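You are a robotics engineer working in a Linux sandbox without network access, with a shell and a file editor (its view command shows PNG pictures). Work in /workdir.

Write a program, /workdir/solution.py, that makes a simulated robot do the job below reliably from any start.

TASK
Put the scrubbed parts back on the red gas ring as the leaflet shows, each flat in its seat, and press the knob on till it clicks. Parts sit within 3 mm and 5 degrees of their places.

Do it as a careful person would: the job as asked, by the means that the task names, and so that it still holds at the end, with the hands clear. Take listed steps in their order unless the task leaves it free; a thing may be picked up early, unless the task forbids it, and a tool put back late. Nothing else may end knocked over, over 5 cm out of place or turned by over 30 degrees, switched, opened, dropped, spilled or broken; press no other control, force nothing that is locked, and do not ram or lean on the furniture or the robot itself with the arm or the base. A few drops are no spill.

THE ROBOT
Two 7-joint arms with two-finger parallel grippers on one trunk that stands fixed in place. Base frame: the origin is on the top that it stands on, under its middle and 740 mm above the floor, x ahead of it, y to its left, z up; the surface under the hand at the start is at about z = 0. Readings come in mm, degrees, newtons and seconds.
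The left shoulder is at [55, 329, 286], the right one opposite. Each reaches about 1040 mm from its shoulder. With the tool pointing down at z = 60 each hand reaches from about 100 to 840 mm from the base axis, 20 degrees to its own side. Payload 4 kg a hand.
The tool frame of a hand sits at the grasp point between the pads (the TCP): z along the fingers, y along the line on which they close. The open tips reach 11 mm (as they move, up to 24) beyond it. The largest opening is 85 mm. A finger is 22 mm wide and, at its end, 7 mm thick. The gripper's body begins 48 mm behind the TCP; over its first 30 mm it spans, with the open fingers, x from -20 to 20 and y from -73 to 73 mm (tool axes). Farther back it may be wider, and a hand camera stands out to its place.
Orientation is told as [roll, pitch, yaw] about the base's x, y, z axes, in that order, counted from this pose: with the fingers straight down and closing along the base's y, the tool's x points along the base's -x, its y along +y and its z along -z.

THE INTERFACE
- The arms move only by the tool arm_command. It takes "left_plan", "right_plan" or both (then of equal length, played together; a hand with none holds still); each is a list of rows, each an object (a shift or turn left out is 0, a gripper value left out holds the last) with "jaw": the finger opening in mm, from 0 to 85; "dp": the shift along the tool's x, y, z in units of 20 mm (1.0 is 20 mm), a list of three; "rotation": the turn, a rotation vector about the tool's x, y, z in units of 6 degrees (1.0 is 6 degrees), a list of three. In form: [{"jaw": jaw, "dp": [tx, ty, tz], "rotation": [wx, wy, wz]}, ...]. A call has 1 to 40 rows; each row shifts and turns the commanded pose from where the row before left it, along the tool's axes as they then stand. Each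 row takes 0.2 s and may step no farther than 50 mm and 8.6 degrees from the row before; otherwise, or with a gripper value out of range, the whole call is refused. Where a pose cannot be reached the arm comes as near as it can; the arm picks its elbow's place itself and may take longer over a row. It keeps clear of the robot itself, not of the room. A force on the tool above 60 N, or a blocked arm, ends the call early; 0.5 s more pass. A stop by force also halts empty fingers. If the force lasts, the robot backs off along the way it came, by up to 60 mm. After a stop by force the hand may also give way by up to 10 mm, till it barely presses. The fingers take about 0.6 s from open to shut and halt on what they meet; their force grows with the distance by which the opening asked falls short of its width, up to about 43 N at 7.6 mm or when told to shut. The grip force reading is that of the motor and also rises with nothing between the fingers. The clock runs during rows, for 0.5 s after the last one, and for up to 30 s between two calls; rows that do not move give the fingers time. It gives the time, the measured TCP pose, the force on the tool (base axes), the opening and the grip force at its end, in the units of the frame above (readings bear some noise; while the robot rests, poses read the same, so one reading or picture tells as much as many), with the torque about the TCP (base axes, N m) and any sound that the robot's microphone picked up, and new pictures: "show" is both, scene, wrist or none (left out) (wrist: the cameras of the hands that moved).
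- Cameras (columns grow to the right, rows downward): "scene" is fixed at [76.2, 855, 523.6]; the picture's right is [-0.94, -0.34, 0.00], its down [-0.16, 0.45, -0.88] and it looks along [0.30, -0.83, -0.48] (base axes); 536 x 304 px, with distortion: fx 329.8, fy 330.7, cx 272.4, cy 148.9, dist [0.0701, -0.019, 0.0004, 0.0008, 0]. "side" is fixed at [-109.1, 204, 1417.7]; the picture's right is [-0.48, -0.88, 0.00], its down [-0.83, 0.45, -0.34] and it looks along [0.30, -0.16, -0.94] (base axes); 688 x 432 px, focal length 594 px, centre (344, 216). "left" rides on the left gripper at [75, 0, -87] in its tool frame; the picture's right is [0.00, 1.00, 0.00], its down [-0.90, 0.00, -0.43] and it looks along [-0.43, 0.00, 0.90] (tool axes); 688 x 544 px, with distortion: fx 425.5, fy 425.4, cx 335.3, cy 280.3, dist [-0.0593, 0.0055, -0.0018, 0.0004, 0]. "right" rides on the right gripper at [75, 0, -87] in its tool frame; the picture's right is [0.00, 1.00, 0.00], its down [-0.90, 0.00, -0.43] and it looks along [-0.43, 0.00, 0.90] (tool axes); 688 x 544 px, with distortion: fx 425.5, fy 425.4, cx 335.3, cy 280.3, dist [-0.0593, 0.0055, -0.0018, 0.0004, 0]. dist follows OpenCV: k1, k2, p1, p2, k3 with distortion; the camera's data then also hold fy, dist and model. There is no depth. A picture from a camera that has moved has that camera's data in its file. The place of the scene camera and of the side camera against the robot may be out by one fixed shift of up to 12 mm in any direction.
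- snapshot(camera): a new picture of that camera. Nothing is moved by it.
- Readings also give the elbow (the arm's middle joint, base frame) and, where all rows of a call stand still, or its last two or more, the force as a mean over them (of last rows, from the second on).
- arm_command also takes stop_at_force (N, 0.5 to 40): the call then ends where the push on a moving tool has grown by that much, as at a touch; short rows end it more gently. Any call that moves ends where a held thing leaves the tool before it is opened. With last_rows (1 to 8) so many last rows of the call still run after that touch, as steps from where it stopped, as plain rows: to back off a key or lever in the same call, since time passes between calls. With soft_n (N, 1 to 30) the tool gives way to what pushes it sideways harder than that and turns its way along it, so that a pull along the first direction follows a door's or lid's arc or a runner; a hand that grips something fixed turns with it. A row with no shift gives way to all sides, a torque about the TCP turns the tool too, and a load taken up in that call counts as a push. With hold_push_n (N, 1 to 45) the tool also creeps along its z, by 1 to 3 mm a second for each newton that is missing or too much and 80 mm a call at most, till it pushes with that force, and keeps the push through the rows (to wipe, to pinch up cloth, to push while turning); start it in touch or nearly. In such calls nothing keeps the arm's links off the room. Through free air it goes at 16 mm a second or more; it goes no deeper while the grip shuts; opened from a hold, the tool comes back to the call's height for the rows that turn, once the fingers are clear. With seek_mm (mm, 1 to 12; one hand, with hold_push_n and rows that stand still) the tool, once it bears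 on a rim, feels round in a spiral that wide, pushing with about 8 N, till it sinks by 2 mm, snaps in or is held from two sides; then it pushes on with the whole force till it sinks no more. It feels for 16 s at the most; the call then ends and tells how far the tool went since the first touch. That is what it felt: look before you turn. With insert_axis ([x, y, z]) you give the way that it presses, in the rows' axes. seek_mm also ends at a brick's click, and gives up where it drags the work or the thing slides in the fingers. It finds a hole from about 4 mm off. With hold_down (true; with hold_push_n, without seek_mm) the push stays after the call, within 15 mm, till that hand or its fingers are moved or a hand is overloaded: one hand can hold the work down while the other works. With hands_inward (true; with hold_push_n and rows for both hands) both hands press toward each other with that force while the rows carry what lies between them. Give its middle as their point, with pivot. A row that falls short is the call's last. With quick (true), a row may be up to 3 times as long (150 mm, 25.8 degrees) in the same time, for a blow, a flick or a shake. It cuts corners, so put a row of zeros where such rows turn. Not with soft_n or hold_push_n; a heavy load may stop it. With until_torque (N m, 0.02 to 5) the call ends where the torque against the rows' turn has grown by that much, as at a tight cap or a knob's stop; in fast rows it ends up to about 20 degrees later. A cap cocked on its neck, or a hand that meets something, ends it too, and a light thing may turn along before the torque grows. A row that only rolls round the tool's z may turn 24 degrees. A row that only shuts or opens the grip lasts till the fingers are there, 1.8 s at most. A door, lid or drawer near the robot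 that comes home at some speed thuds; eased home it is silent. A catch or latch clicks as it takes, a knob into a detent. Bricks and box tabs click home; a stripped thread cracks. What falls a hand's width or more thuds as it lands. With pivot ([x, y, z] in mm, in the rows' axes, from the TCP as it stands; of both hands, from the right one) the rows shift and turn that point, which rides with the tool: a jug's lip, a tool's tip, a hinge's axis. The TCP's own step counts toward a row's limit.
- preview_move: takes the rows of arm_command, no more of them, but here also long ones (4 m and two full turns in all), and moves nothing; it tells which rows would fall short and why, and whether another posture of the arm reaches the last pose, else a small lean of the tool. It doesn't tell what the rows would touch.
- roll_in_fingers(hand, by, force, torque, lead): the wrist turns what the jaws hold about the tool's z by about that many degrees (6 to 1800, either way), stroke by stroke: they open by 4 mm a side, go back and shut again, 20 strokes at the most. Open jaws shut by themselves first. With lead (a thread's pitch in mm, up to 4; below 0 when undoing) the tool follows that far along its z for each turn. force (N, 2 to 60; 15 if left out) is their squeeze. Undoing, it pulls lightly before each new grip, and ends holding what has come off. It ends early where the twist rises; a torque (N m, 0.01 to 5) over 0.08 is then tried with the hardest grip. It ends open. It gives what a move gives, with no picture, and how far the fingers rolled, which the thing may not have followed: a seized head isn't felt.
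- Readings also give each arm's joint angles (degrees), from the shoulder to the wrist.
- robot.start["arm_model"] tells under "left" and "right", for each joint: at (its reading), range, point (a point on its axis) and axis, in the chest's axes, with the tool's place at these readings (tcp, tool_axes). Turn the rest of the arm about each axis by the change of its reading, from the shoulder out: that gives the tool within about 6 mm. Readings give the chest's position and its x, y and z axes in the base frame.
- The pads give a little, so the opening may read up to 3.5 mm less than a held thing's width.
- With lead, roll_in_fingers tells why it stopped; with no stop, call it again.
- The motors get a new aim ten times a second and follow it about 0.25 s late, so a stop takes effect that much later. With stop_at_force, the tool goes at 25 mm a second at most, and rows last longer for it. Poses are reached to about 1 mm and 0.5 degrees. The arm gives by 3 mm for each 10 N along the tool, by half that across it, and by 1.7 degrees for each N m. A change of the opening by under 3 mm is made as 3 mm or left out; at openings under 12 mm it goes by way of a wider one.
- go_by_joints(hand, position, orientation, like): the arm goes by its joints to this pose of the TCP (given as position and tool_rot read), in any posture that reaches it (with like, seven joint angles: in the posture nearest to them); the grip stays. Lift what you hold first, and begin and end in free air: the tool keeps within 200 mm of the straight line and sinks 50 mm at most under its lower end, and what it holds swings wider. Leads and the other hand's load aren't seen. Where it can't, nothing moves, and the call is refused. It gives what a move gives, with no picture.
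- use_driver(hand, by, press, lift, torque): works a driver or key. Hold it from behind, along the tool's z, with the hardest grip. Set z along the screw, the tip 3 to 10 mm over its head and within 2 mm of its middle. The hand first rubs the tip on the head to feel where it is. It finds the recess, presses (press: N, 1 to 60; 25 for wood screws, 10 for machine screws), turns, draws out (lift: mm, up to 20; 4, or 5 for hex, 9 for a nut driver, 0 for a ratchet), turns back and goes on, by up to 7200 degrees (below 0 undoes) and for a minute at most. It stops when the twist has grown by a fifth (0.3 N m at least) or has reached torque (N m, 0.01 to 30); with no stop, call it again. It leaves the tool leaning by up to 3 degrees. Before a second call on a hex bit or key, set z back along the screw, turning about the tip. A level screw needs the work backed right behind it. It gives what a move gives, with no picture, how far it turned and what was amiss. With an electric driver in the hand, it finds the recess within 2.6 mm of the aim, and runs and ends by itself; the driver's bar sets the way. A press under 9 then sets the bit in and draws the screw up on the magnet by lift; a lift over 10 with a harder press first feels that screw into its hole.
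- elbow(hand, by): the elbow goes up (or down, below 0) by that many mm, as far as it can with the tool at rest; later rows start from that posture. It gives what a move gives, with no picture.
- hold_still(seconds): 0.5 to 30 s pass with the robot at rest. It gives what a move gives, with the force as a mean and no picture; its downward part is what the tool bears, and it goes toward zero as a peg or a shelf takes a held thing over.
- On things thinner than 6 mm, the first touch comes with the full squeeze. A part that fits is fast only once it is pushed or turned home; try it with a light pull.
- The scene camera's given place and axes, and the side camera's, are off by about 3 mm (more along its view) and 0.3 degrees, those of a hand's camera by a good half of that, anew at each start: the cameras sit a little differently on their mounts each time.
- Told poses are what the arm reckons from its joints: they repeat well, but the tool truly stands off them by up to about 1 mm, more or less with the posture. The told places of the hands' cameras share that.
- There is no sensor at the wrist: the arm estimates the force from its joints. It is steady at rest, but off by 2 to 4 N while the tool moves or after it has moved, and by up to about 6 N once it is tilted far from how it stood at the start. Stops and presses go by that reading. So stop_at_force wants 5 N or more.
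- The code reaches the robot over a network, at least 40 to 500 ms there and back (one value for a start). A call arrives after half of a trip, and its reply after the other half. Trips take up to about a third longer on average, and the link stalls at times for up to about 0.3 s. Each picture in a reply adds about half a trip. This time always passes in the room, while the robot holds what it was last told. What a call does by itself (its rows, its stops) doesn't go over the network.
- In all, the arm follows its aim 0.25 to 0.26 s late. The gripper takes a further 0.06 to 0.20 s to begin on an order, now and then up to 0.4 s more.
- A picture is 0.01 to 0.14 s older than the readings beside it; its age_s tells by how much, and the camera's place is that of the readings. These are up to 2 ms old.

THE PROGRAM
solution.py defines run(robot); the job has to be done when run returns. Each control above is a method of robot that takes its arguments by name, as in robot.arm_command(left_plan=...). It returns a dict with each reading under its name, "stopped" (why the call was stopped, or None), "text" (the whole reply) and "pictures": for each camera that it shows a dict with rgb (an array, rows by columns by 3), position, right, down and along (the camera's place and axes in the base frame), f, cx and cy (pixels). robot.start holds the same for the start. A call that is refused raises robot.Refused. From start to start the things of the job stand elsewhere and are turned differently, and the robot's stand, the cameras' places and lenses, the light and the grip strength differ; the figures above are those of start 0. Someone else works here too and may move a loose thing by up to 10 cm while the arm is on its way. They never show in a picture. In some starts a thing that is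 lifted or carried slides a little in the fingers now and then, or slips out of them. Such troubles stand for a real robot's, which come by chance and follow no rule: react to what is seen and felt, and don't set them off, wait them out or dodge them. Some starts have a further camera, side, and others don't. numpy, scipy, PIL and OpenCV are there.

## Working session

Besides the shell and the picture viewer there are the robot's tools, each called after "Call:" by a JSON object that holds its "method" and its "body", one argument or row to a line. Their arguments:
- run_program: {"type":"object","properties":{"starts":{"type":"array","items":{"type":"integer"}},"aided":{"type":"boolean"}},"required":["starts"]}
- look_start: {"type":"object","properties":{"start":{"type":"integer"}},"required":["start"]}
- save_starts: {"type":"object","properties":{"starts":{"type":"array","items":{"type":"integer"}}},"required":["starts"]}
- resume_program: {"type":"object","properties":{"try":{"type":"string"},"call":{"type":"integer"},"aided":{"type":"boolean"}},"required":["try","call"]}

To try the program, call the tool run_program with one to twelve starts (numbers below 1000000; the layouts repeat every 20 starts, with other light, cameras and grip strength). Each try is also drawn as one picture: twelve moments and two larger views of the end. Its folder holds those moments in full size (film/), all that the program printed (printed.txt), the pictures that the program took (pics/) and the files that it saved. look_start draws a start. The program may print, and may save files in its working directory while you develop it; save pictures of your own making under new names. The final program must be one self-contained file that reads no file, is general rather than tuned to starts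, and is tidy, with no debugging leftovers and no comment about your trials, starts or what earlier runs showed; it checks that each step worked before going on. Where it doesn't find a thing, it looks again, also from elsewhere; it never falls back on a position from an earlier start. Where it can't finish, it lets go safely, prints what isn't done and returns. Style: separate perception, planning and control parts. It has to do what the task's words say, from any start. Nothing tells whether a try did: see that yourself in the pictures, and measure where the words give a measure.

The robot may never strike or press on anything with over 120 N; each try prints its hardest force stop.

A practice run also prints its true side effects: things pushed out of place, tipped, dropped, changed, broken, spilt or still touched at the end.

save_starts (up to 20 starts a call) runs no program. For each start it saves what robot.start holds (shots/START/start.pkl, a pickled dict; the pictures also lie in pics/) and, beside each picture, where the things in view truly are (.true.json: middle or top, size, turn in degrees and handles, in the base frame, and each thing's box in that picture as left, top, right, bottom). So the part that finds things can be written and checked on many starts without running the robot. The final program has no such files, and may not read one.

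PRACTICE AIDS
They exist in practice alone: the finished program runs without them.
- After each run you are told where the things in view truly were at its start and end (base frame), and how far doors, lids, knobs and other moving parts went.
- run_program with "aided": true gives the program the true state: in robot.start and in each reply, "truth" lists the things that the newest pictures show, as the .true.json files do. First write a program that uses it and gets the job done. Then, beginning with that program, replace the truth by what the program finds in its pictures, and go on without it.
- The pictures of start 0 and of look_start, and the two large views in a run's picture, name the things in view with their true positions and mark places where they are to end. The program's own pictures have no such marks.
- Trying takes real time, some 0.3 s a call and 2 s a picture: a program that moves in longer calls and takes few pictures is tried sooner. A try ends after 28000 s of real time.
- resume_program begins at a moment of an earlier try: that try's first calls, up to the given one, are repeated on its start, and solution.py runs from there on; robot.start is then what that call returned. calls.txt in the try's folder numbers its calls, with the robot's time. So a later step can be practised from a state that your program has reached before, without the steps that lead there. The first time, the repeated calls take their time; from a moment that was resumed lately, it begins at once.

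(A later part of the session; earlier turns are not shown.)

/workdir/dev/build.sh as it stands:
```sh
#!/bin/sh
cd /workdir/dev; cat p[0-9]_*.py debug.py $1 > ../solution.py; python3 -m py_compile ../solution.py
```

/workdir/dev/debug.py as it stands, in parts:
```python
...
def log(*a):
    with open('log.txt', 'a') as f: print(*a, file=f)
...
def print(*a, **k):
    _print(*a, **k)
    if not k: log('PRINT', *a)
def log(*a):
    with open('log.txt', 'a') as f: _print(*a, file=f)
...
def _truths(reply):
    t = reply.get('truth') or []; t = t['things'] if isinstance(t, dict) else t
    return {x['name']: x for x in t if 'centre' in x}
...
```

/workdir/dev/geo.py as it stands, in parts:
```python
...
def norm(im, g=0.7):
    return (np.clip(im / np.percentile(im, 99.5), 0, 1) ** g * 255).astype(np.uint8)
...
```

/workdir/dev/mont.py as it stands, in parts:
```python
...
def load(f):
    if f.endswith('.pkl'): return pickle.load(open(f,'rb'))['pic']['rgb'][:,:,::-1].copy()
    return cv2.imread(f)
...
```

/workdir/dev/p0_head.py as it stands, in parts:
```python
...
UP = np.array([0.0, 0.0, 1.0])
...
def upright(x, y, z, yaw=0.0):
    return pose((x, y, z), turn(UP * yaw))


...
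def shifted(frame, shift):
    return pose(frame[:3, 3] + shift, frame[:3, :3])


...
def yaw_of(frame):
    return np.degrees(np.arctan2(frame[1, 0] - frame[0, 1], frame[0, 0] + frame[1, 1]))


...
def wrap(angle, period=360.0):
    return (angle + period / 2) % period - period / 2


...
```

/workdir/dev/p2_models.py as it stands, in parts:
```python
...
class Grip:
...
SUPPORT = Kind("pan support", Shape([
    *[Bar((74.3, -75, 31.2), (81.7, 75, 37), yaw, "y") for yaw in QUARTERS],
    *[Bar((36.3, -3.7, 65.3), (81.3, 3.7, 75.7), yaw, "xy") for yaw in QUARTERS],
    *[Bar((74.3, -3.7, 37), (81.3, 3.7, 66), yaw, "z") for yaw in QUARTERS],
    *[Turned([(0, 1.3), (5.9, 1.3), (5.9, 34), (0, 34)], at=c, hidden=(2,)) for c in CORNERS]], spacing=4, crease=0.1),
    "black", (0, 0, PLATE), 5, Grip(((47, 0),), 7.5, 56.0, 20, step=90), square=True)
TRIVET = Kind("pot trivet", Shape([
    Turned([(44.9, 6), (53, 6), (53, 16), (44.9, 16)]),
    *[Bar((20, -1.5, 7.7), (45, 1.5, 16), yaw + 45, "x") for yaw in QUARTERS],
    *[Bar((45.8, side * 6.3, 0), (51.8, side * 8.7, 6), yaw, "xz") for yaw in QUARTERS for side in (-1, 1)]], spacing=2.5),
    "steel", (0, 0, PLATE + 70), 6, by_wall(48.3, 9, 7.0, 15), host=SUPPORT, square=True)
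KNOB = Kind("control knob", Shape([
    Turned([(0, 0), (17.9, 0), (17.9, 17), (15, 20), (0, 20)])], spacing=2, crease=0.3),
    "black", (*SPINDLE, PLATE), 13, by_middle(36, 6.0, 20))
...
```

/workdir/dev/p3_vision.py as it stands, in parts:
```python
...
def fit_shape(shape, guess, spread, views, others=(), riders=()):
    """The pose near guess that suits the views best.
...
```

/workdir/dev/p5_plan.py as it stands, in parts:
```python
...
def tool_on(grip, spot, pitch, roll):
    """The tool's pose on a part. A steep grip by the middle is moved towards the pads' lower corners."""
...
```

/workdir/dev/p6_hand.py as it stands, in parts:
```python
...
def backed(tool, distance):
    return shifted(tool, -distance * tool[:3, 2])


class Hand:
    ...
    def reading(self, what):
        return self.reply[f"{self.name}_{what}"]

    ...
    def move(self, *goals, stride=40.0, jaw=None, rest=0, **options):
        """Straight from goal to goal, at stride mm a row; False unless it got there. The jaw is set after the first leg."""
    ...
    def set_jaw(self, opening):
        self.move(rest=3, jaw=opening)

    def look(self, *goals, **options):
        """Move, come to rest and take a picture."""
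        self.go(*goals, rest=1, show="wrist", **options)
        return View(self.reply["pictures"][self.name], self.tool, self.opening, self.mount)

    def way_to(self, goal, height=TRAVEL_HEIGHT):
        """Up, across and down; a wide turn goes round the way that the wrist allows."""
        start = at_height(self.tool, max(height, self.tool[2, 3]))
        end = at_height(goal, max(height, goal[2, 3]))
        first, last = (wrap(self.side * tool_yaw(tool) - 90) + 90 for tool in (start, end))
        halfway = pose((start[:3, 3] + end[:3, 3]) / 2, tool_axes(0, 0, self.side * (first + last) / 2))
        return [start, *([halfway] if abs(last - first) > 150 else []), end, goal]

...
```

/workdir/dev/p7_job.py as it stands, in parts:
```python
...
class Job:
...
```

```bash
cd /workdir/runs; for d in 0*_start*; do [ -f $d/log.txt ] && grep -q "held pan support" $d/log.txt && echo "$d: $(grep -E 'held pan support' $d/log.txt | sed -E 's/.*tilt ([0-9.]+) (\[[^]]*\]).*/\1/' | tr '\n' ' ')"; done; ls; grep -c . 013_start22/calls.txt; ls 013_start22 | grep -v '^v'
```

```text
010_start10: 0.41 0.14 0.10 
010_start12: 0.34 0.08 0.16 
010_start13: 0.59 0.20 0.05 
010_start14: 4.76 8.96 4.02 5.47 6.30 4.23 4.00 5.44 0.41 0.67 0.04 
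010_start17: 0.37 0.05 0.13 
010_start18: 0.59 0.31 0.14 
010_start19: 0.44 0.38 0.14 
010_start9: 1.41 0.16 0.14 
011_start11: 1.30 0.51 0.07 
011_start12: 0.47 0.16 0.18 
011_start14: 12.08 0.26 0.12 
011_start15: 19.95 1.41 0.33 1.27 0.07 
011_start16: 0.33 0.27 0.11 
011_start17: 0.22 0.16 0.06 
013_start20: 2.06 0.03 0.11 
013_start21: 0.32 0.19 0.10 
013_start22: 8.27 1.37 0.74 13.58 17.80 4.04 2.33 20.53 0.45 
013_start23: 0.15 0.11 0.05 
013_start24: 0.78 0.52 0.22 
013_start25: 18.17 1.26 0.08 1.73 0.03 
013_start26: 1.82 0.01 0.13 
013_start27: 1.07 0.15 0.11 
002_start0
003_start0
004_start1
005_start0
005_start12
005_start18
005_start9
006_start0
006_start12
006_start9
007_start1
008_start0
008_start2
008_start3
008_start4
008_start5
008_start6
008_start7
008_start8
009_start0
010_start10
010_start11
010_start12
010_start13
010_start14
010_start16
010_start17
010_start18
010_start19
010_start9
011_start11
011_start12
011_start14
011_start15
011_start16
011_start17
012_start12
013_start20
013_start21
013_start22
013_start23
013_start24
013_start25
013_start26
013_start27
544
calls.txt
film
film.png
log.txt
pics
printed.txt
solution.py
```

```bash
cd /workdir/runs; python3 - <<'EOF'
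import glob,re,numpy as np
for d in sorted(glob.glob('01[013]_start*'), key=lambda s:(int(s.split('start')[1]),s)):
    out=[]; 
    for l in open(d+'/log.txt'):
        m=re.match(r'\s+held ([a-z ]+) ([0-9.]+) .*tilt [0-9.]+ \[([^\]]*)\]',l)
        if m:
            v=np.array(m[3].split(),float); r=np.linalg.norm(v[3:5])
            if r>3 or abs(v[2])>2.5: out.append(f'{m[1].split()[-1][:4]}:{r:.0f}°/{v[2]:.0f}')
        if 'left the tool' in l and 'PRINT' in l: out.append('SLIP')
    print(d,' '.join(out))
EOF
```

```text
010_start9 dish:5°/-7
010_start10 ring:5°/-6
010_start11 dish:5°/-7 dish:5°/-6 dish:5°/-5 dish:6°/-7 dish:3°/3 dish:6°/-8 dish:5°/-5 dish:5°/-6 dish:6°/-8 dish:5°/-7 dish:6°/-7 dish:5°/-7 dish:5°/-7 dish:5°/-7 dish:5°/-6 dish:7°/-8 dish:5°/-6 dish:5°/-7 dish:5°/-6 dish:5°/-6 dish:5°/-6 dish:5°/-8 dish:5°/-6
011_start11 dish:5°/-5 ring:3°/-3
010_start12 dish:4°/-1 dish:7°/-9 crow:4°/-0 triv:3°/-1 triv:4°/-6
011_start12 dish:4°/-4 SLIP ring:6°/-8
010_start13 dish:4°/-6 ring:3°/-3
010_start14 dish:5°/-7 dish:7°/-8 SLIP dish:4°/-4 dish:4°/5 dish:4°/-6 ring:3°/-4 supp:5°/0 supp:9°/3 supp:6°/-1 supp:6°/1 supp:3°/0 supp:4°/0
011_start14 dish:5°/-6 supp:12°/-10
011_start15 dish:4°/-5 supp:21°/-16
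010_start16 dish:6°/-6 dish:4°/-6 dish:4°/-6 dish:5°/-6 dish:6°/-7 dish:5°/-7 SLIP dish:5°/-6 dish:4°/-6 dish:5°/-6 SLIP dish:4°/-5 dish:5°/-6 dish:5°/-6 dish:5°/-7 dish:5°/-7 SLIP dish:5°/-5 dish:4°/-6 dish:4°/-5 dish:3°/-1 dish:6°/-7
011_start16 dish:5°/-6 ring:6°/-6 SLIP triv:3°/-6
010_start17 dish:5°/-6 crow:5°/-5 triv:3°/-4
011_start17 dish:5°/-6 ring:10°/-10
010_start18 ring:1°/-3 ring:5°/-3
010_start19 dish:5°/-7 dish:5°/-6
013_start20 dish:5°/-6 ring:4°/-5
013_start21 dish:5°/-7 triv:3°/-3
013_start22 SLIP dish:5°/-6 base:21°/2 supp:9°/10 supp:1°/8 SLIP crow:0°/-4 SLIP supp:1°/-7 supp:14°/-15 supp:18°/-15 supp:4°/-4 supp:20°/-19 supp:0°/-8 crow:7°/-10 base:9°/-4 base:5°/-6 dish:11°/4 dish:6°/-12 SLIP
013_start23 dish:4°/-6 ring:3°/-4
013_start24 dish:5°/-7 ring:5°/-6 knob:0°/6
013_start25 dish:5°/-7 SLIP crow:10°/-7 crow:14°/-12 supp:18°/-15 triv:1°/-3
013_start26 dish:5°/-7 SLIP
013_start27 dish:5°/-7
```

```bash
cd /workdir/runs; grep -E " 4(2[3-9]|3[0-7])\.[0-9] s" 013_start22/calls.txt; cd ../dev; cat > x3.py <<'EOF'

def run(robot):
    first = _pickle.load(open('/workdir/shots/0/start.pkl', 'rb'))
    robot.start.setdefault('arm_model', first['arm_model'])
    job = Job(robot)
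    h = job.hands[0]; job.handled = SUPPORT
    h.mount = _pickle.load(open('/workdir/runs/013_start22/v085.pkl', 'rb'))['mount']
    place = upright(424.04, -204.39, 3.9, 14.42 - 90)
    def tilt():
        v = h.look(); t = _truths(h.reply)['pan support']
        return t['tilt'], t['centre'][2]
    def trial(label, spot, floor, pitch):
        global place
        g = Grip(((spot, 0),), 7.5, floor, 20, step=90)
        tool = P[0] @ tool_on(g, (spot, 0), pitch, 0)
        h.move(backed(tool, 40), stride=20, jaw=18.5); h.move(tool, stride=5); h.set_jaw(0)
        t0 = np.array(h.reading('wrist_torque')); f0 = np.array(h.reading('ft_force'))
        out = [h.reading('gripper_force'), h.opening]
        h.move(shifted(tool, UP * 45), stride=10); out.append(tilt())
        out.append((np.round(np.array(h.reading('wrist_torque')) - t0, 2).tolist(), np.round(np.array(h.reading('ft_force')) - f0, 1).tolist()))
        for i in range(2):
            robot.hold_still(seconds=4); out.append(tilt())
        for i in range(2):
            h.move(shifted(tool, UP * 120), shifted(tool, (0, 30, 120)), shifted(tool, UP * 45), stride=25); out.append(tilt())
        h.move(shifted(tool, -UP * 0.5), stride=4); h.set_jaw(14); h.move(backed(tool, 40), stride=10)
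        v = h.look(); f = fit_shape(SUPPORT.shape, P[0], (8, 8, .7, .3, .3, 3), [v]); P[0] = upright(*f.place[:2, 3], 3.9, yaw_of(f.place))
        print(label, out, round(f.score, 2))
    P = [place]
    trial('A', 47, 56, 0)
    trial('A', 47, 56, 0)
    trial('deep', 47, 50, 0)
    trial('deeper', 47, 44, 0)
    trial('shallow', 47, 63, 0)
    trial('tip', 42, 56, 0)
    trial('pitch30', 47, 50, 30)
    trial('pitch-30', 47, 50, -30)
    trial('post', 68, 40, 0)
EOF
./build.sh x3.py
```

```text
184 423.2 s arm_command
185 426.1 s arm_command
186 427.3 s arm_command
187 429.9 s arm_command
188 431.4 s arm_command
189 436.6 s arm_command
190 437.7 s arm_command
```

Call:
{"method": "resume_program", "body": {
  "try": "013_start22",
  "call": 186,
  "aided": true
}}

```text
start 22: the program ran to its end; ended at 733 s after 153 calls; force stops 1, the hardest at 67 N; side effects: none; picture: runs/014_start22/film.png
truly, at the start (base frame, mm): gas ring middle [384.0, 108.0, 40.0], turned -89.0 degrees; drip dish middle [419.0, 378.0, 11.0], turned -94.0 degrees; burner base middle [240.0, 364.0, 22.0], turned -94.0 degrees; large crown middle [236.0, -186.0, 13.0], turned -76.0 degrees; cover ring middle [267.0, -307.0, 9.0], turned -76.0 degrees; small crown middle [474.0, 498.0, 17.0], turned -94.0 degrees; burner cap middle [409.0, 502.0, 9.0], turned -94.0 degrees; pan support middle [423.0, -205.0, 42.0], turned -76.0 degrees; pot trivet middle [262.0, 481.0, 12.0], turned -94.0 degrees; control knob middle [352.0, 505.0, 14.0], turned -94.0 degrees; burner tray middle [343.0, 418.0, 9.0], turned -94.0 degrees; gas ring leaflet middle [649.0, 86.0, 133.0], turned -90.0 degrees; trivet tray middle [354.0, -223.0, 7.0], turned -76.0 degrees
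truly, at the end (base frame, mm): gas ring middle [384.0, 108.0, 40.0], turned -89.0 degrees; drip dish middle [398.0, 108.0, 69.0], turned -89.0 degrees; burner base middle [398.0, 108.0, 84.0], turned -96.0 degrees; large crown middle [398.0, 109.0, 94.0], turned -88.0 degrees; cover ring middle [397.0, 109.0, 104.0], turned -98.0 degrees; small crown middle [398.0, 108.0, 105.0], turned -88.0 degrees; burner cap middle [399.0, 107.0, 118.0], turned -89.0 degrees; pan support middle [431.0, -251.0, 40.0], turned -93.0 degrees; pot trivet middle [262.0, 481.0, 12.0], turned -94.0 degrees; control knob middle [352.0, 505.0, 14.0], turned -94.0 degrees; trivet tray middle [333.0, -227.0, 7.0], turned -75.0 degrees; orange cloth middle [363.0, -470.0, 26.0], its own corners [[437.0, -507.0, 3.0], [354.0, -423.0, 3.0], [266.0, -415.0, 3.0], [362.0, -594.0, 3.0]], 28% lying open; burner tray middle [343.0, 418.0, 9.0], turned -94.0 degrees; gas ring leaflet middle [649.0, 86.0, 133.0], turned -90.0 degrees
truly, parts that move: brown carton left top flap turns from 90 (shut) to 0 (open) degrees: 0 at the start, 0 to 0 on the way, 0 at the end
A [23.2, 8.0, (1, 86.0), ([-0.08, -0.01, -0.45], [1.3, -1.5, -7.4]), (1, 86.0), (1, 86.0), (24, 72.0), (24, 72.0)] 0.86
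A [22.3, 8.0, (0, 88.0), ([-0.48, -0.15, -0.2], [0.9, 1.2, -5.7]), (0, 88.0), (0, 88.0), (1, 86.0), (1, 86.0)] 0.86
deep [23.1, 7.6, (0, 87.0), ([-0.4, -0.37, -0.27], [-1.6, 0.5, -7.1]), (0, 87.0), (0, 87.0), (1, 86.0), (1, 87.0)] 0.86
deeper [22.7, 7.6, (0, 88.0), ([0.06, 0.25, -0.07], [2.7, -0.2, -6.3]), (0, 88.0), (0, 88.0), (1, 40.0), (1, 40.0)] 0.19
shallow [17.6, 0.0, (1, 40.0), ([-0.24, 0.04, -0.1], [0.8, 1.1, 0.0]), (1, 40.0), (1, 40.0), (1, 40.0), (1, 40.0)] 0.18
tip [18.4, 0.0, (1, 40.0), ([-0.07, 0.06, -0.1], [-0.3, 0.7, -2.1]), (1, 40.0), (1, 40.0), (1, 40.0), (1, 40.0)] 0.2
pitch30 [18.6, 0.0, (1, 40.0), ([0.08, 0.1, -0.05], [-0.3, -0.5, -0.4]), (1, 40.0), (1, 40.0), (1, 40.0), (1, 40.0)] 0.18
pitch-30 [9.5, 39.5, (1, 40.0), ([-0.26, -0.09, 0.07], [-7.6, 0.4, -8.3]), (1, 40.0), (1, 40.0), (1, 40.0), (1, 40.0)] 0.18
post [4.9, 34.0, (1, 40.0), ([-0.23, 0.31, -0.18], [-3.2, 0.3, -11.2]), (1, 40.0), (1, 40.0), (1, 40.0), (1, 40.0)] 0.13
```

```bash
cd /workdir/dev; cat > x3.py <<'EOF'

def run(robot):
    first = _pickle.load(open('/workdir/shots/0/start.pkl', 'rb'))
    robot.start.setdefault('arm_model', first['arm_model'])
    job = Job(robot)
    h = job.hands[0]; job.handled = SUPPORT
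    h.mount = _pickle.load(open('/workdir/runs/013_start22/v085.pkl', 'rb'))['mount']
    def state():
        v = h.look(); t = _truths(h.reply)['pan support']
        return v, t
    def trial(label, spot, floor, pitch, stride, n=3):
        v, t = state()
        if t['tilt'] > 2: print('tilted', t); return
        g = upright(*t['centre'][:2], t['foot_top_z'][0], wrap(t['yaw'] + 90, 90) - 90)
        g = fit_shape(SUPPORT.shape, g, (2, 2, .7, .3, .3, 1), [v]).place
        tool = g @ tool_on(Grip(((spot, 0),), 7.5, floor, 20, step=90), (spot, 0), pitch, 0)
        h.move(backed(tool, 45), stride=20, jaw=18.5); h.move(tool, stride=5, stop_at_force=10); h.set_jaw(0)
        out = [h.reading('gripper_force'), h.opening]
        for i in range(n):
            ok = h.move(shifted(tool, UP * 100), shifted(tool, (0, 100, 100)), shifted(tool, UP * 100), shifted(tool, UP * 50), stride=stride)
            if not ok: out.append('LOST'); break
            t = state()[1]; out.append(t['tilt'])
            if t['tilt'] > 25: break
        h.move(shifted(tool, -UP * 0.5), stride=4); h.set_jaw(14); h.move(backed(tool, 50), stride=10)
        print(label, stride, out)
    for stride in (25, 10, 40, 10, 25):
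        trial('A', 47, 56, 0, stride)
    for stride in (25, 40):
        trial('deep', 47, 48, 0, stride)
        trial('shallow', 47, 63, 0, stride)
        trial('tip', 43, 56, 0, stride)
        trial('pitch30', 47, 50, 30, stride)
    l = job.hands[1]
    tool = upright(352, 505, 4, 90) @ tool_on(KNOB.grip, (0, 0), 0, 0)
    l.move(*l.way_to(backed(tool, 40)), jaw=50); l.move(tool, stride=5); l.set_jaw(0); print('knob', l.reading('gripper_force'), l.opening); l.set_jaw(50); l.move(backed(tool, 40))
    tool = upright(262, 481, 4, 90) @ tool_on(TRIVET.grip, (0, 48.3), 0, 0)
    l.move(backed(tool, 40), jaw=20); l.move(tool, stride=5); l.set_jaw(0); print('trivet', l.reading('gripper_force'), l.opening); l.set_jaw(20); l.move(backed(tool, 40))
EOF
./build.sh x3.py
```

```text
(no output)
```

Call:
{"method": "resume_program", "body": {
  "try": "013_start22",
  "call": 186,
  "aided": true
}}

```text
start 22: the program ran to its end; ended at 746 s after 151 calls; force stops 2, the hardest at 67 N; side effects: stove support is still touched; picture: runs/015_start22/film.png
truly, at the start (base frame, mm): gas ring middle [384.0, 108.0, 40.0], turned -89.0 degrees; drip dish middle [419.0, 378.0, 11.0], turned -94.0 degrees; burner base middle [240.0, 364.0, 22.0], turned -94.0 degrees; large crown middle [236.0, -186.0, 13.0], turned -76.0 degrees; cover ring middle [267.0, -307.0, 9.0], turned -76.0 degrees; small crown middle [474.0, 498.0, 17.0], turned -94.0 degrees; burner cap middle [409.0, 502.0, 9.0], turned -94.0 degrees; pan support middle [423.0, -205.0, 42.0], turned -76.0 degrees; pot trivet middle [262.0, 481.0, 12.0], turned -94.0 degrees; control knob middle [352.0, 505.0, 14.0], turned -94.0 degrees; burner tray middle [343.0, 418.0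, 9.0], turned -94.0 degrees; gas ring leaflet middle [649.0, 86.0, 133.0], turned -90.0 degrees; trivet tray middle [354.0, -223.0, 7.0], turned -76.0 degrees
truly, at the end (base frame, mm): gas ring middle [384.0, 108.0, 40.0], turned -89.0 degrees; drip dish middle [398.0, 108.0, 69.0], turned -89.0 degrees; burner base middle [398.0, 108.0, 84.0], turned -96.0 degrees; large crown middle [398.0, 109.0, 94.0], turned -88.0 degrees; cover ring middle [397.0, 109.0, 104.0], turned -98.0 degrees; small crown middle [398.0, 108.0, 105.0], turned -88.0 degrees; burner cap middle [399.0, 107.0, 118.0], turned -89.0 degrees; pan support middle [455.0, -285.0, 95.0], turned -79.0 degrees; pot trivet middle [262.0, 481.0, 12.0], turned -94.0 degrees; control knob middle [352.0, 505.0, 14.0], turned -94.0 degrees; burner tray middle [343.0, 418.0, 9.0], turned -94.0 degrees; trivet tray middle [355.0, -224.0, 7.0], turned -76.0 degrees; orange cloth middle [363.0, -470.0, 26.0], its own corners [[437.0, -507.0, 3.0], [354.0, -423.0, 3.0], [266.0, -415.0, 3.0], [362.0, -594.0, 3.0]], 28% lying open; gas ring leaflet middle [649.0, 86.0, 133.0], turned -90.0 degrees; soap box middle [230.0, -640.0, 17.0], turned -86.0 degrees
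A 25 [22.7, 7.6, 1, 1, 2]
A 10 [22.9, 7.6, 1, 1, 1]
A 40 [22.5, 8.0, 1, 2, 'LOST']
A 10 [22.9, 8.0, 1, 0, 1]
A 25 [23.0, 7.6, 1, 1, 2]
deep 25 [22.5, 7.6, 1, 1, 2]
shallow 25 [22.8, 8.0, 21, 21, 24]
tip 25 [22.6, 7.6, 3, 4, 5]
pitch30 25 [23.2, 8.0, 'LOST']
deep 40 [22.7, 7.6, 'LOST']
shallow 40 [22.8, 8.0, 16, 24, 24]
tip 40 [22.5, 8.0, 'LOST']
tilted {'name': 'pan support', 'centre': [457.0, -285.0, 95.0], 'size': [168.0, 168.0, 76.0], 'yaw': -79.0, 'tilt': 60, 'foot_top_z': [3.0, 187.0]}
knob 23.2 35.5
trivet 18.3 0.0
```

```bash
cd /workdir/runs; grep -n -B3 -A1 -E "stopped in row.*(left the tool|passed its limit)" 015_start22/log.txt | cut -c1-250;  grep -n -B3 -A1 -E "stopped in row.*(left the tool|passed its limit)" 014_start22/log.txt | cut -c1-250 | head -20
```

```text
145-  [r t=657.8 [447.3, -282.4, 119.7] [0.3, 29.9, -74.6] err [-0.2, 0.4, 0.7, -0.1, -0.2, -0.3] F [-0.7, 0.7, -0.5] jaw 18.4 J [-28, 37, -21, 105, -18, 54, 127]   ]
146-  [r t=660.4 [442.0, -261.6, 79.2] [0.1, 30.0, -74.1] err [0.4, -0.5, -0.9, -0.0, -0.0, 0.3] F [-1.6, -1.3, 0.8] jaw 18.4 J [-26, 41, -22, 108, -19, 46, 128]   ]
147-  [r t=661.9 [441.8, -261.7, 79.5] [0.1, 30.0, -74.1] err [-0.2, -0.1, 0.3, 0.0, 0.0, 0.0] F [-2.2, -1.7, 1.7] jaw 8.0 J [-26, 41, -22, 108, -19, 46, 128]   ]
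148:  [r t=663.6 [441.6, -243.1, 181.3] [0.1, 30.1, -74.3] err [0.0, 18.0, 51.2, 0.1, 0.0, 0.1] F [-2.2, -1.8, -1.1] jaw 0.0 J [-25, 30, -24, 104, -19, 60, 120] stopped in row 6 (right hand): the held thing left the tool; the commanded pose is now th
149-  [r t=669.4 [440.5, -259.7, 78.2] [0.1, 30.3, -74.2] err [-1.1, 1.4, -1.4, 0.3, 0.1, 0.2] F [-1.1, 0.3, 1.3] jaw 0.0 J [-27, 42, -23, 109, -18, 46, 127]   ]
--
155-  [r t=675.2 [457.2, -282.2, 120.6] [0.4, 0.2, -76.8] err [0.5, 0.1, -0.4, 0.1, -0.2, -0.4] F [-1.2, 1.1, 1.4] jaw 18.8 J [1, 27, -8, 111, 5, 42, 92]   ]
156-  [r t=677.6 [455.9, -282.6, 76.2] [-0.1, 0.2, -76.2] err [-0.9, -0.4, 0.2, 0.0, 0.2, 0.2] F [-0.7, 0.9, 0.6] jaw 18.8 J [1, 32, -7, 114, 6, 35, 91]   ]
157-  [r t=679.0 [456.6, -282.6, 76.5] [-0.1, 0.2, -76.2] err [0.7, 0.0, 0.3, 0.0, 0.0, 0.0] F [-1.1, 1.1, 0.7] jaw 7.6 J [1, 32, -7, 113, 6, 35, 91]   ]
158:  [r t=680.4 [456.4, -249.4, 176.2] [0.0, -0.1, -76.1] err [-0.4, 32.8, 50.2, -0.3, 0.1, 0.3] F [1.7, 0.7, -0.1] jaw 0.0 J [6, 22, -8, 106, 4, 52, 89] stopped in row 5 (right hand): the held thing left the tool; the commanded pose is now the meas
159:  [r t=686.9 [456.8, -274.2, 103.8] [0.4, 0.2, -76.2] err [-0.0, 8.0, 28.3, 0.1, -0.2, 0.2] F [-2.1, -0.5, 6.1] jaw 0.0 J [2, 29, -8, 112, 6, 39, 91] stopped in row 27 (right hand): the force on the tool passed its limit at 62 N (the readings are
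160-  [r t=688.3 [456.8, -274.3, 104.3] [0.4, 0.2, -76.2] err [0.0, -0.1, 0.5, 0.0, 0.0, 0.0] F [-0.4, -0.8, 0.5] jaw 14.1 J [2, 29, -8, 112, 6, 39, 91]   ]
--
184-  [r t=718.5 [454.5, -285.6, 84.1] [-0.2, -0.1, -78.4] err [0.1, 0.2, 0.1, -0.2, 0.2, -0.1] F [0.8, 0.3, 0.5] jaw 18.8 J [1, 31, -8, 113, 7, 36, 89]   ]
185-  [r t=720.2 [454.4, -285.7, 84.0] [-0.1, -0.1, -78.3] err [-0.1, -0.1, -0.1, 0.0, -0.1, 0.1] F [-0.7, -0.1, 0.9] jaw 8.0 J [1, 31, -8, 114, 7, 36, 89]   ]
186-  [r t=723.0 [459.8, -285.6, 146.6] [0.6, 0.1, -78.3] err [5.4, 0.2, 12.6, 0.2, -0.5, 0.0] F [-0.2, 0.3, 21.8] jaw 7.6 J [-1, 24, -9, 109, 5, 46, 91]   ]
187:  [r t=725.4 [460.1, -286.4, 137.0] [0.5, 0.3, -78.3] err [5.7, -0.6, 53.5, 0.4, -0.4, 0.0] F [0.3, 0.9, -2.6] jaw 7.2 J [-1, 25, -9, 110, 5, 45, 91] stopped in row 9 (right hand): the force on the tool passed its limit at 67 N (the readings are 
188-  [r t=726.9 [459.7, -286.6, 136.9] [0.3, 0.3, -78.3] err [-0.4, -0.2, -0.1, -0.0, 0.2, 0.0] F [0.7, 0.2, 3.4] jaw 14.1 J [-1, 25, -9, 110, 5, 45, 91]   ]
74-  [view 20 right t=539.6 cpu=2] TRUE pan support [426.0, -204.0, 88.0] tilt 0
75-  [r t=545.2 [438.1, -250.3, 118.0] [0.3, 0.0, -75.4] err [0.0, 0.0, 0.0, 0.0, 0.0, 0.0] F [0.7, -0.1, -5.4] jaw 7.6 J [9, 26, -3, 114, 2, 40, 91]   ]
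76-  [view 21 right t=545.2 cpu=2] TRUE pan support [426.0, -204.0, 88.0] tilt 0
77:  [r t=546.8 [439.4, -224.7, 191.6] [0.0, 0.0, -75.4] err [0.7, 25.6, 74.4, 0.0, 0.0, 0.0] F [-0.2, 1.1, 0.2] jaw 0.0 J [11, 19, -5, 106, 2, 55, 87] stopped in row 5 (right hand): the held thing left the tool; the commanded pose is now the measure
78-  [r t=547.6 [439.4, -224.6, 191.6] [0.0, 0.1, -75.4] err [0.0, 0.1, 0.0, 0.1, 0.0, 0.0] F [-0.4, 0.9, 0.7] jaw 0.0 J [11, 19, -5, 106, 2, 55, 87]   ]
--
155-  [r t=658.9 [448.6, -201.0, 115.5] [-0.1, -29.7, -75.6] err [0.2, 0.5, 0.4, 0.3, 0.2, 0.0] F [-0.7, -0.5, 0.9] jaw 18.8 J [45, 36, 10, 105, 26, 55, 50]   ]
156-  [r t=661.8 [457.4, -219.8, 86.6] [0.6, -29.8, -76.0] err [4.1, 1.1, 6.2, 0.3, -0.5, -0.0] F [6.5, -0.1, 13.5] jaw 38.4 J [44, 39, 11, 107, 29, 48, 48]   ]
157-  [r t=667.9 [457.0, -220.3, 85.1] [0.4, -29.8, -76.0] err [-0.4, -0.5, -1.5, -0.0, 0.2, -0.1] F [6.1, 0.4, 11.5] jaw 39.5 J [44, 39, 11, 107, 28, 48, 48]   ]
158:  [r t=669.5 [450.5, -220.8, 104.3] [-0.3, -30.1, -75.6] err [-2.8, 0.1, -21.1, -0.2, 0.2, -0.1] F [-1.4, 0.8, 3.4] jaw 0.0 J [44, 37, 11, 107, 28, 52, 50] stopped in row 3 (right hand): the held thing left the tool; the commanded pose is now the
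159-  [r t=670.3 [450.5, -220.8, 104.3] [-0.3, -30.1, -75.6] err [0.0, 0.0, 0.0, 0.0, 0.0, 0.0] F [-1.5, 0.8, 3.2] jaw 0.0 J [44, 37, 11, 107, 28, 52, 50]   ]
--
162-  [view 44 right t=675.9 cpu=4] TRUE pan support [448.0, -259.0, 40.0] tilt 1
163-  [r t=681.5 [450.7, -220.8, 104.3] [-0.3, -30.1, -75.6] err [0.1, 0.0, 0.0, 0.0, 0.0, 0.0] F [-0.8, 0.9, 3.0] jaw 0.0 J [44, 37, 11, 107, 28, 52, 50]   ]
164-  [view 45 right t=681.5 cpu=4] TRUE pan support [448.0, -259.0, 40.0] tilt 1
165:  [r t=682.5 [452.0, -220.3, 152.3] [-0.2, -29.9, -75.6] err [-1.3, 0.6, 26.9, 0.1, 0.2, -0.0] F [0.7, 0.8, -0.9] jaw 0.0 J [43, 31, 10, 104, 27, 58, 53] stopped in row 3 (right hand): the held thing left the tool; the commanded pose is now the m
166-  [r t=683.3 [451.9, -220.3, 152.2] [-0.2, -29.9, -75.6] err [-0.1, 0.0, -0.1, 0.0, 0.0, 0.0] F [0.4, 0.3, -1.4] jaw 0.0 J [43, 31, 10, 104, 27, 58, 53]   ]
--
190-  [r t=725.3 [464.6, -259.8, 113.1] [0.0, -0.2, -76.3] err [-0.1, -1.2, -0.1, -0.2, -0.0, 0.1] F [-0.4, 1.6, 0.8] jaw 0.0 J [2, 29, -10, 109, 8, 42, 86]   ]
191-  [r t=726.2 [464.7, -259.3, 113.5] [0.1, -0.3, -76.3] err [0.1, 0.5, 0.4, -0.1, -0.1, 0.0] F [-0.3, 1.6, 0.5] jaw 0.0 J [3, 29, -10, 109, 8, 42, 86]   ]
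```

```bash
cd /workdir/runs/013_start24; n=$(grep -n "didn't click" log.txt | cut -d: -f1); sed -n $((n-28)),$((n+16))p log.txt | cut -c1-290; tail -60 log.txt | grep -A8 -E "== (lower|press)" | cut -c1-300
```

```text
== install control knob
PLAN control knob left part [378.92 368.92   4.22] yaw -0.02 tilt 0.78 tool yaw 35 slant 1 lean 0 open 47.0 True 0.4s
  [l t=444.9 [378.9, 370.1, 129.7] [-0.6, 0.5, 35.1] err [-0.3, -0.5, -0.3, -0.0, -0.1, 0.1] F [-1.0, -1.4, 0.9] jaw 46.6 J [-33, 21, -31, 123, 16, 40, 136]   ]
  [view 88 left t=444.9 cpu=43] TRUE control knob [378.0, 369.0, 14.0] tilt 0
    fit control knob 0.78 0.7 33 [377.95 369.01   4.23] yaw -0.02 tilt 0.67 [-0.97  0.09  0.01  0.11 -0.03 -0.  ]
  [l t=446.4 [377.5, 369.7, 59.1] [-0.6, 0.5, 35.1] err [-0.6, 0.1, -0.1, -0.1, -0.0, 0.1] F [0.1, -0.9, -1.3] jaw 46.6 J [-25, 30, -23, 128, 25, 26, 127]   ]
  [view 89 left t=446.4 cpu=43] TRUE control knob [378.0, 369.0, 14.0] tilt 0
    fit control knob 0.74 0.67 30 [378.31 369.18   4.31] yaw -0.02 tilt 0.51 [ 0.36  0.17  0.07  0.15 -0.04 -0.  ]
  [l t=448.7 [378.6, 370.0, 33.2] [-0.3, 0.5, 34.7] err [0.3, 0.6, -0.0, -0.0, 0.2, -0.3] F [-0.9, -1.5, -0.1] jaw 46.6 J [-22, 34, -19, 129, 29, 21, 124]   ]
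  [l t=450.5 [378.7, 370.0, 33.3] [-0.3, 0.5, 34.7] err [0.1, 0.0, 0.1, 0.0, 0.0, 0.0] F [-0.9, -1.7, -0.2] jaw 35.9 J [-22, 34, -19, 129, 29, 21, 124]   ]
  [l t=456.4 [246.9, 28.2, 133.6] [-0.1, 0.1, 33.5] err [-0.0, -0.5, -0.3, -0.1, 0.0, 0.1] F [-1.8, -1.5, 0.5] jaw 35.9 J [26, 27, -43, 117, 26, 45, 62]   ]
  [view 90 left t=456.4 cpu=43] TRUE control knob [246.0, 27.0, 114.0] tilt 1
    held control knob 0.76 [246.5   27.61 104.6 ] yaw -1.50 tilt 0.21 [-0.38 -0.52 -0.07  0.32 -0.15 -0.  ]
    ring 0.8 [-0.24  0.29  0.57 -0.01 -0.22  0.04]
== lower control knob
  [l t=458.2 [247.2, 29.8, 106.7] [0.0, 0.1, 33.5] err [0.5, 0.2, -0.4, 0.3, 0.2, 0.1] F [-1.1, -2.0, -0.2] jaw 35.9 J [29, 30, -40, 119, 29, 41, 59]   ]
  [view 91 left t=458.2 cpu=43] TRUE control knob [246.0, 29.0, 88.0] tilt 1
    held control knob 0.74 [247.02  29.1   77.73] yaw -1.50 tilt 0.13 [ 0.25 -0.16  0.02 -0.19 -0.04 -0.  ]
    ring 0.84 [-0.4  -0.23  0.58 -0.1  -0.07  0.07]
  [l t=461.0 [247.0, 29.0, 92.4] [-0.1, 0.1, 33.5] err [0.3, -0.2, 2.5, 0.1, -0.1, 0.1] F [-1.3, -0.8, 6.0] jaw 35.9 J [30, 32, -38, 120, 31, 38, 57]   ]
  [l t=461.8 [247.1, 28.8, 92.4] [-0.1, 0.1, 33.5] err [0.1, -0.2, 0.0, 0.0, 0.0, 0.0] F [-1.3, -1.1, 5.8] jaw 35.9 J [30, 32, -38, 120, 31, 38, 57]   ]
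  [view 92 left t=461.8 cpu=43] TRUE control knob [246.0, 28.0, 73.0] tilt 0
    held control knob 0.74 [246.7   28.28  63.53] yaw -1.50 tilt 0.11 [-0.26  0.22  0.1   0.01  0.27  0.  ]
    ring 0.8 [ 0.35 -0.11  0.2   0.07  0.01 -0.03]
    misfit control knob [0.69 1.35 0.  ] [-0.6  -0.35  1.31]
== press control knob
  [l t=464.7 [246.9, 28.8, 86.1] [-0.2, -0.1, 33.3] err [-0.2, 0.0, 17.7, 0.0, -0.2, -0.2] F [-1.1, -0.8, 2.6] jaw 35.9 J [31, 32, -37, 121, 32, 37, 56] stopped in row 10 (left hand): the force on the tool changed by as much as was asked; the commanded pose now lies on the row's line, as f
  [l t=467.1 [246.9, 28.8, 86.1] [-0.2, -0.1, 33.4] err [0.0, 0.0, 24.0, -0.0, -0.0, 0.1] F [-1.4, -0.9, 3.0] jaw 35.9 J [31, 32, -37, 121, 32, 37, 56] stopped in row 9 (left hand): the force on the tool changed by as much as was asked; the commanded pose now lies on the row's line, as far
PRINT Setback: the knob didn't click
== set_down
  [l t=468.1 [246.8, 28.8, 86.1] [-0.2, -0.1, 33.4] err [-0.1, 0.0, 0.0, 0.0, 0.0, 0.0] F [-1.3, -1.3, 3.2] jaw 35.9 J [31, 32, -37, 121, 32, 37, 56]   ]
  [l t=473.2 [350.3, 250.4, 71.5] [0.0, 0.0, 80.0] err [-0.4, -0.7, -1.3, 0.0, 0.2, 0.0] F [-1.4, -1.8, 0.0] jaw 35.9 J [-2, 27, -22, 131, 23, 26, 61]   ]
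  [view 93 left t=473.2 cpu=44] TRUE control knob [350.0, 250.0, 59.0] tilt 0
    held control knob 0.77 [350.47 250.04  48.7 ] yaw 45.01 tilt 0.12 [ 0.11  0.23  6.07  0.06 -0.21  0.01]
  [l t=475.2 [351.0, 251.4, 66.5] [-0.2, 0.4, 80.1] err [0.3, 0.5, -0.2, -0.3, -0.2, 0.1] F [-0.5, -1.4, -1.2] jaw 35.9 J [-2, 27, -22, 132, 24, 24, 61]   ]
  [view 94 left t=475.2 cpu=44] TRUE control knob [351.0, 250.0, 54.0] tilt 0
    held control knob 0.76 [351.22 250.59  43.77] yaw 45.11 tilt 0.49 [-0.   -0.28  0.07 -0.15  0.09 -0.  ]
  [l t=478.4 [351.4, 250.8, 27.7] [-0.2, 0.4, 80.1] err [0.4, -0.6, 27.7, 0.0, 0.0, 0.0] F [-0.7, -1.6, 0.5] jaw 35.9 J [4, 33, -15, 133, 29, 16, 56] stopped in row 12 (left hand): the force on the tool changed by as much as was asked; the commanded pose now lies on the row's line, as far 
== release control knob
  [l t=479.8 [351.4, 250.8, 27.6] [-0.2, 0.4, 80.1] err [0.0, 0.0, -0.1, 0.0, 0.0, 0.0] F [-0.9, -1.1, -0.3] jaw 40.0 J [4, 33, -15, 133, 29, 16, 56]   ]
  [l t=481.4 [351.2, 251.6, 50.2] [-0.2, 0.4, 80.1] err [-0.2, 0.8, 0.6, 0.0, 0.0, 0.0] F [-1.1, -1.1, -0.2] jaw 40.0 J [0, 30, -19, 132, 26, 21, 59]   ]
  [l t=482.9 [351.4, 250.3, 79.7] [0.0, 0.6, 79.7] err [0.0, -0.5, 0.1, -0.2, 0.2, -0.4] F [-1.3, -0.2, 0.4] jaw 85.1 J [-5, 26, -25, 130, 22, 28, 63]   ]
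  [view 95 left t=482.9 cpu=44] TRUE control knob [351.0, 250.0, 14.0] tilt 0
    fit control knob 0.82 0.74 37 [351.65 250.5    4.54] yaw 45.11 tilt 0.40 [ 0.03  0.52 -0.44  0.29 -0.26 -0.  ]
== inspect
== lower control knob
  [l t=512.9 [247.2, 28.9, 106.7] [0.0, 0.1, 143.2] err [0.4, 0.2, 0.1, -0.0, 0.2, -0.1] F [-0.4, -1.1, -0.1] jaw 35.1 J [37, 27, -27, 120, 20, 38, -41]   ]
  [view 102 left t=512.9 cpu=47] TRUE control knob [247.0, 29.0, 88.0] tilt 0
    held control knob 0.76 [247.36  28.88  78.59] yaw 88.20 tilt 0.08 [ 0.31 -0.15  0.22 -0.12 -0.24  0.  ]
    ring 0.72 [-0.21 -0.14  0.2  -0.   -0.12 -0.04]
  [l t=516.0 [246.7, 28.7, 91.9] [-0.4, 0.3, 143.7] err [0.3, 0.0, 3.4, 0.1, -0.3, 0.4] F [0.1, -2.3, 0.6] jaw 35.1 J [40, 28, -25, 121, 22, 35, -44] stopped in row 10 (left hand): the force on the tool changed by as much as was asked; the commanded pose now lies on the row's line, as far along as t
  [l t=516.8 [246.7, 28.7, 91.9] [-0.4, 0.3, 143.7] err [0.0, 0.0, 0.0, 0.0, 0.0, 0.0] F [0.0, -2.5, 0.4] jaw 35.1 J [40, 28, -25, 121, 22, 35, -44]   ]
  [view 103 left t=516.8 cpu=48] TRUE control knob [246.0, 29.0, 73.0] tilt 0
    held control knob 0.71 [246.97  28.69  63.98] yaw 88.70 tilt 0.71 [-0.08 -0.09  0.19  0.07 -0.25 -0.  ]
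--
== press control knob
  [l t=519.7 [247.5, 27.9, 86.2] [-0.2, 0.6, 143.6] err [0.8, -0.8, 18.3, -0.3, -0.1, -0.1] F [1.5, -2.2, 0.0] jaw 35.1 J [40, 29, -25, 121, 22, 34, -44] stopped in row 10 (left hand): the force on the tool changed by as much as was asked; the commanded pose now lies on the row's line, as far along 
== release control knob
  [l t=521.1 [246.4, 28.2, 86.3] [-0.4, 0.2, 143.6] err [-1.1, 0.3, 0.1, 0.4, 0.2, 0.0] F [0.8, -2.8, -0.1] jaw 40.0 J [40, 29, -25, 121, 22, 34, -44]   ]
  [l t=522.8 [246.1, 28.1, 108.3] [-0.4, 0.2, 143.6] err [-0.3, -0.1, 0.0, 0.0, 0.0, 0.0] F [-0.7, -2.6, 0.0] jaw 40.0 J [38, 26, -27, 119, 20, 38, -42]   ]
  [l t=524.3 [247.2, 28.6, 138.3] [-0.4, 0.4, 143.5] err [0.8, 0.4, 0.0, -0.1, -0.2, -0.1] F [-0.5, -1.6, -0.2] jaw 85.1 J [36, 23, -29, 117, 17, 44, -39]   ]
  [view 104 left t=524.3 cpu=48] TRUE control knob [246.0, 29.0, 72.0] tilt 0
    fit control knob 0.89 0.8 42 [246.84  28.88  62.29] yaw 88.60 tilt 0.16 [-1.    1.15  4.02  0.01  0.72 -0.  ]
    ring 0.81 [ 0.02  0.05  0.29  0.09 -0.09 -0.07]
```

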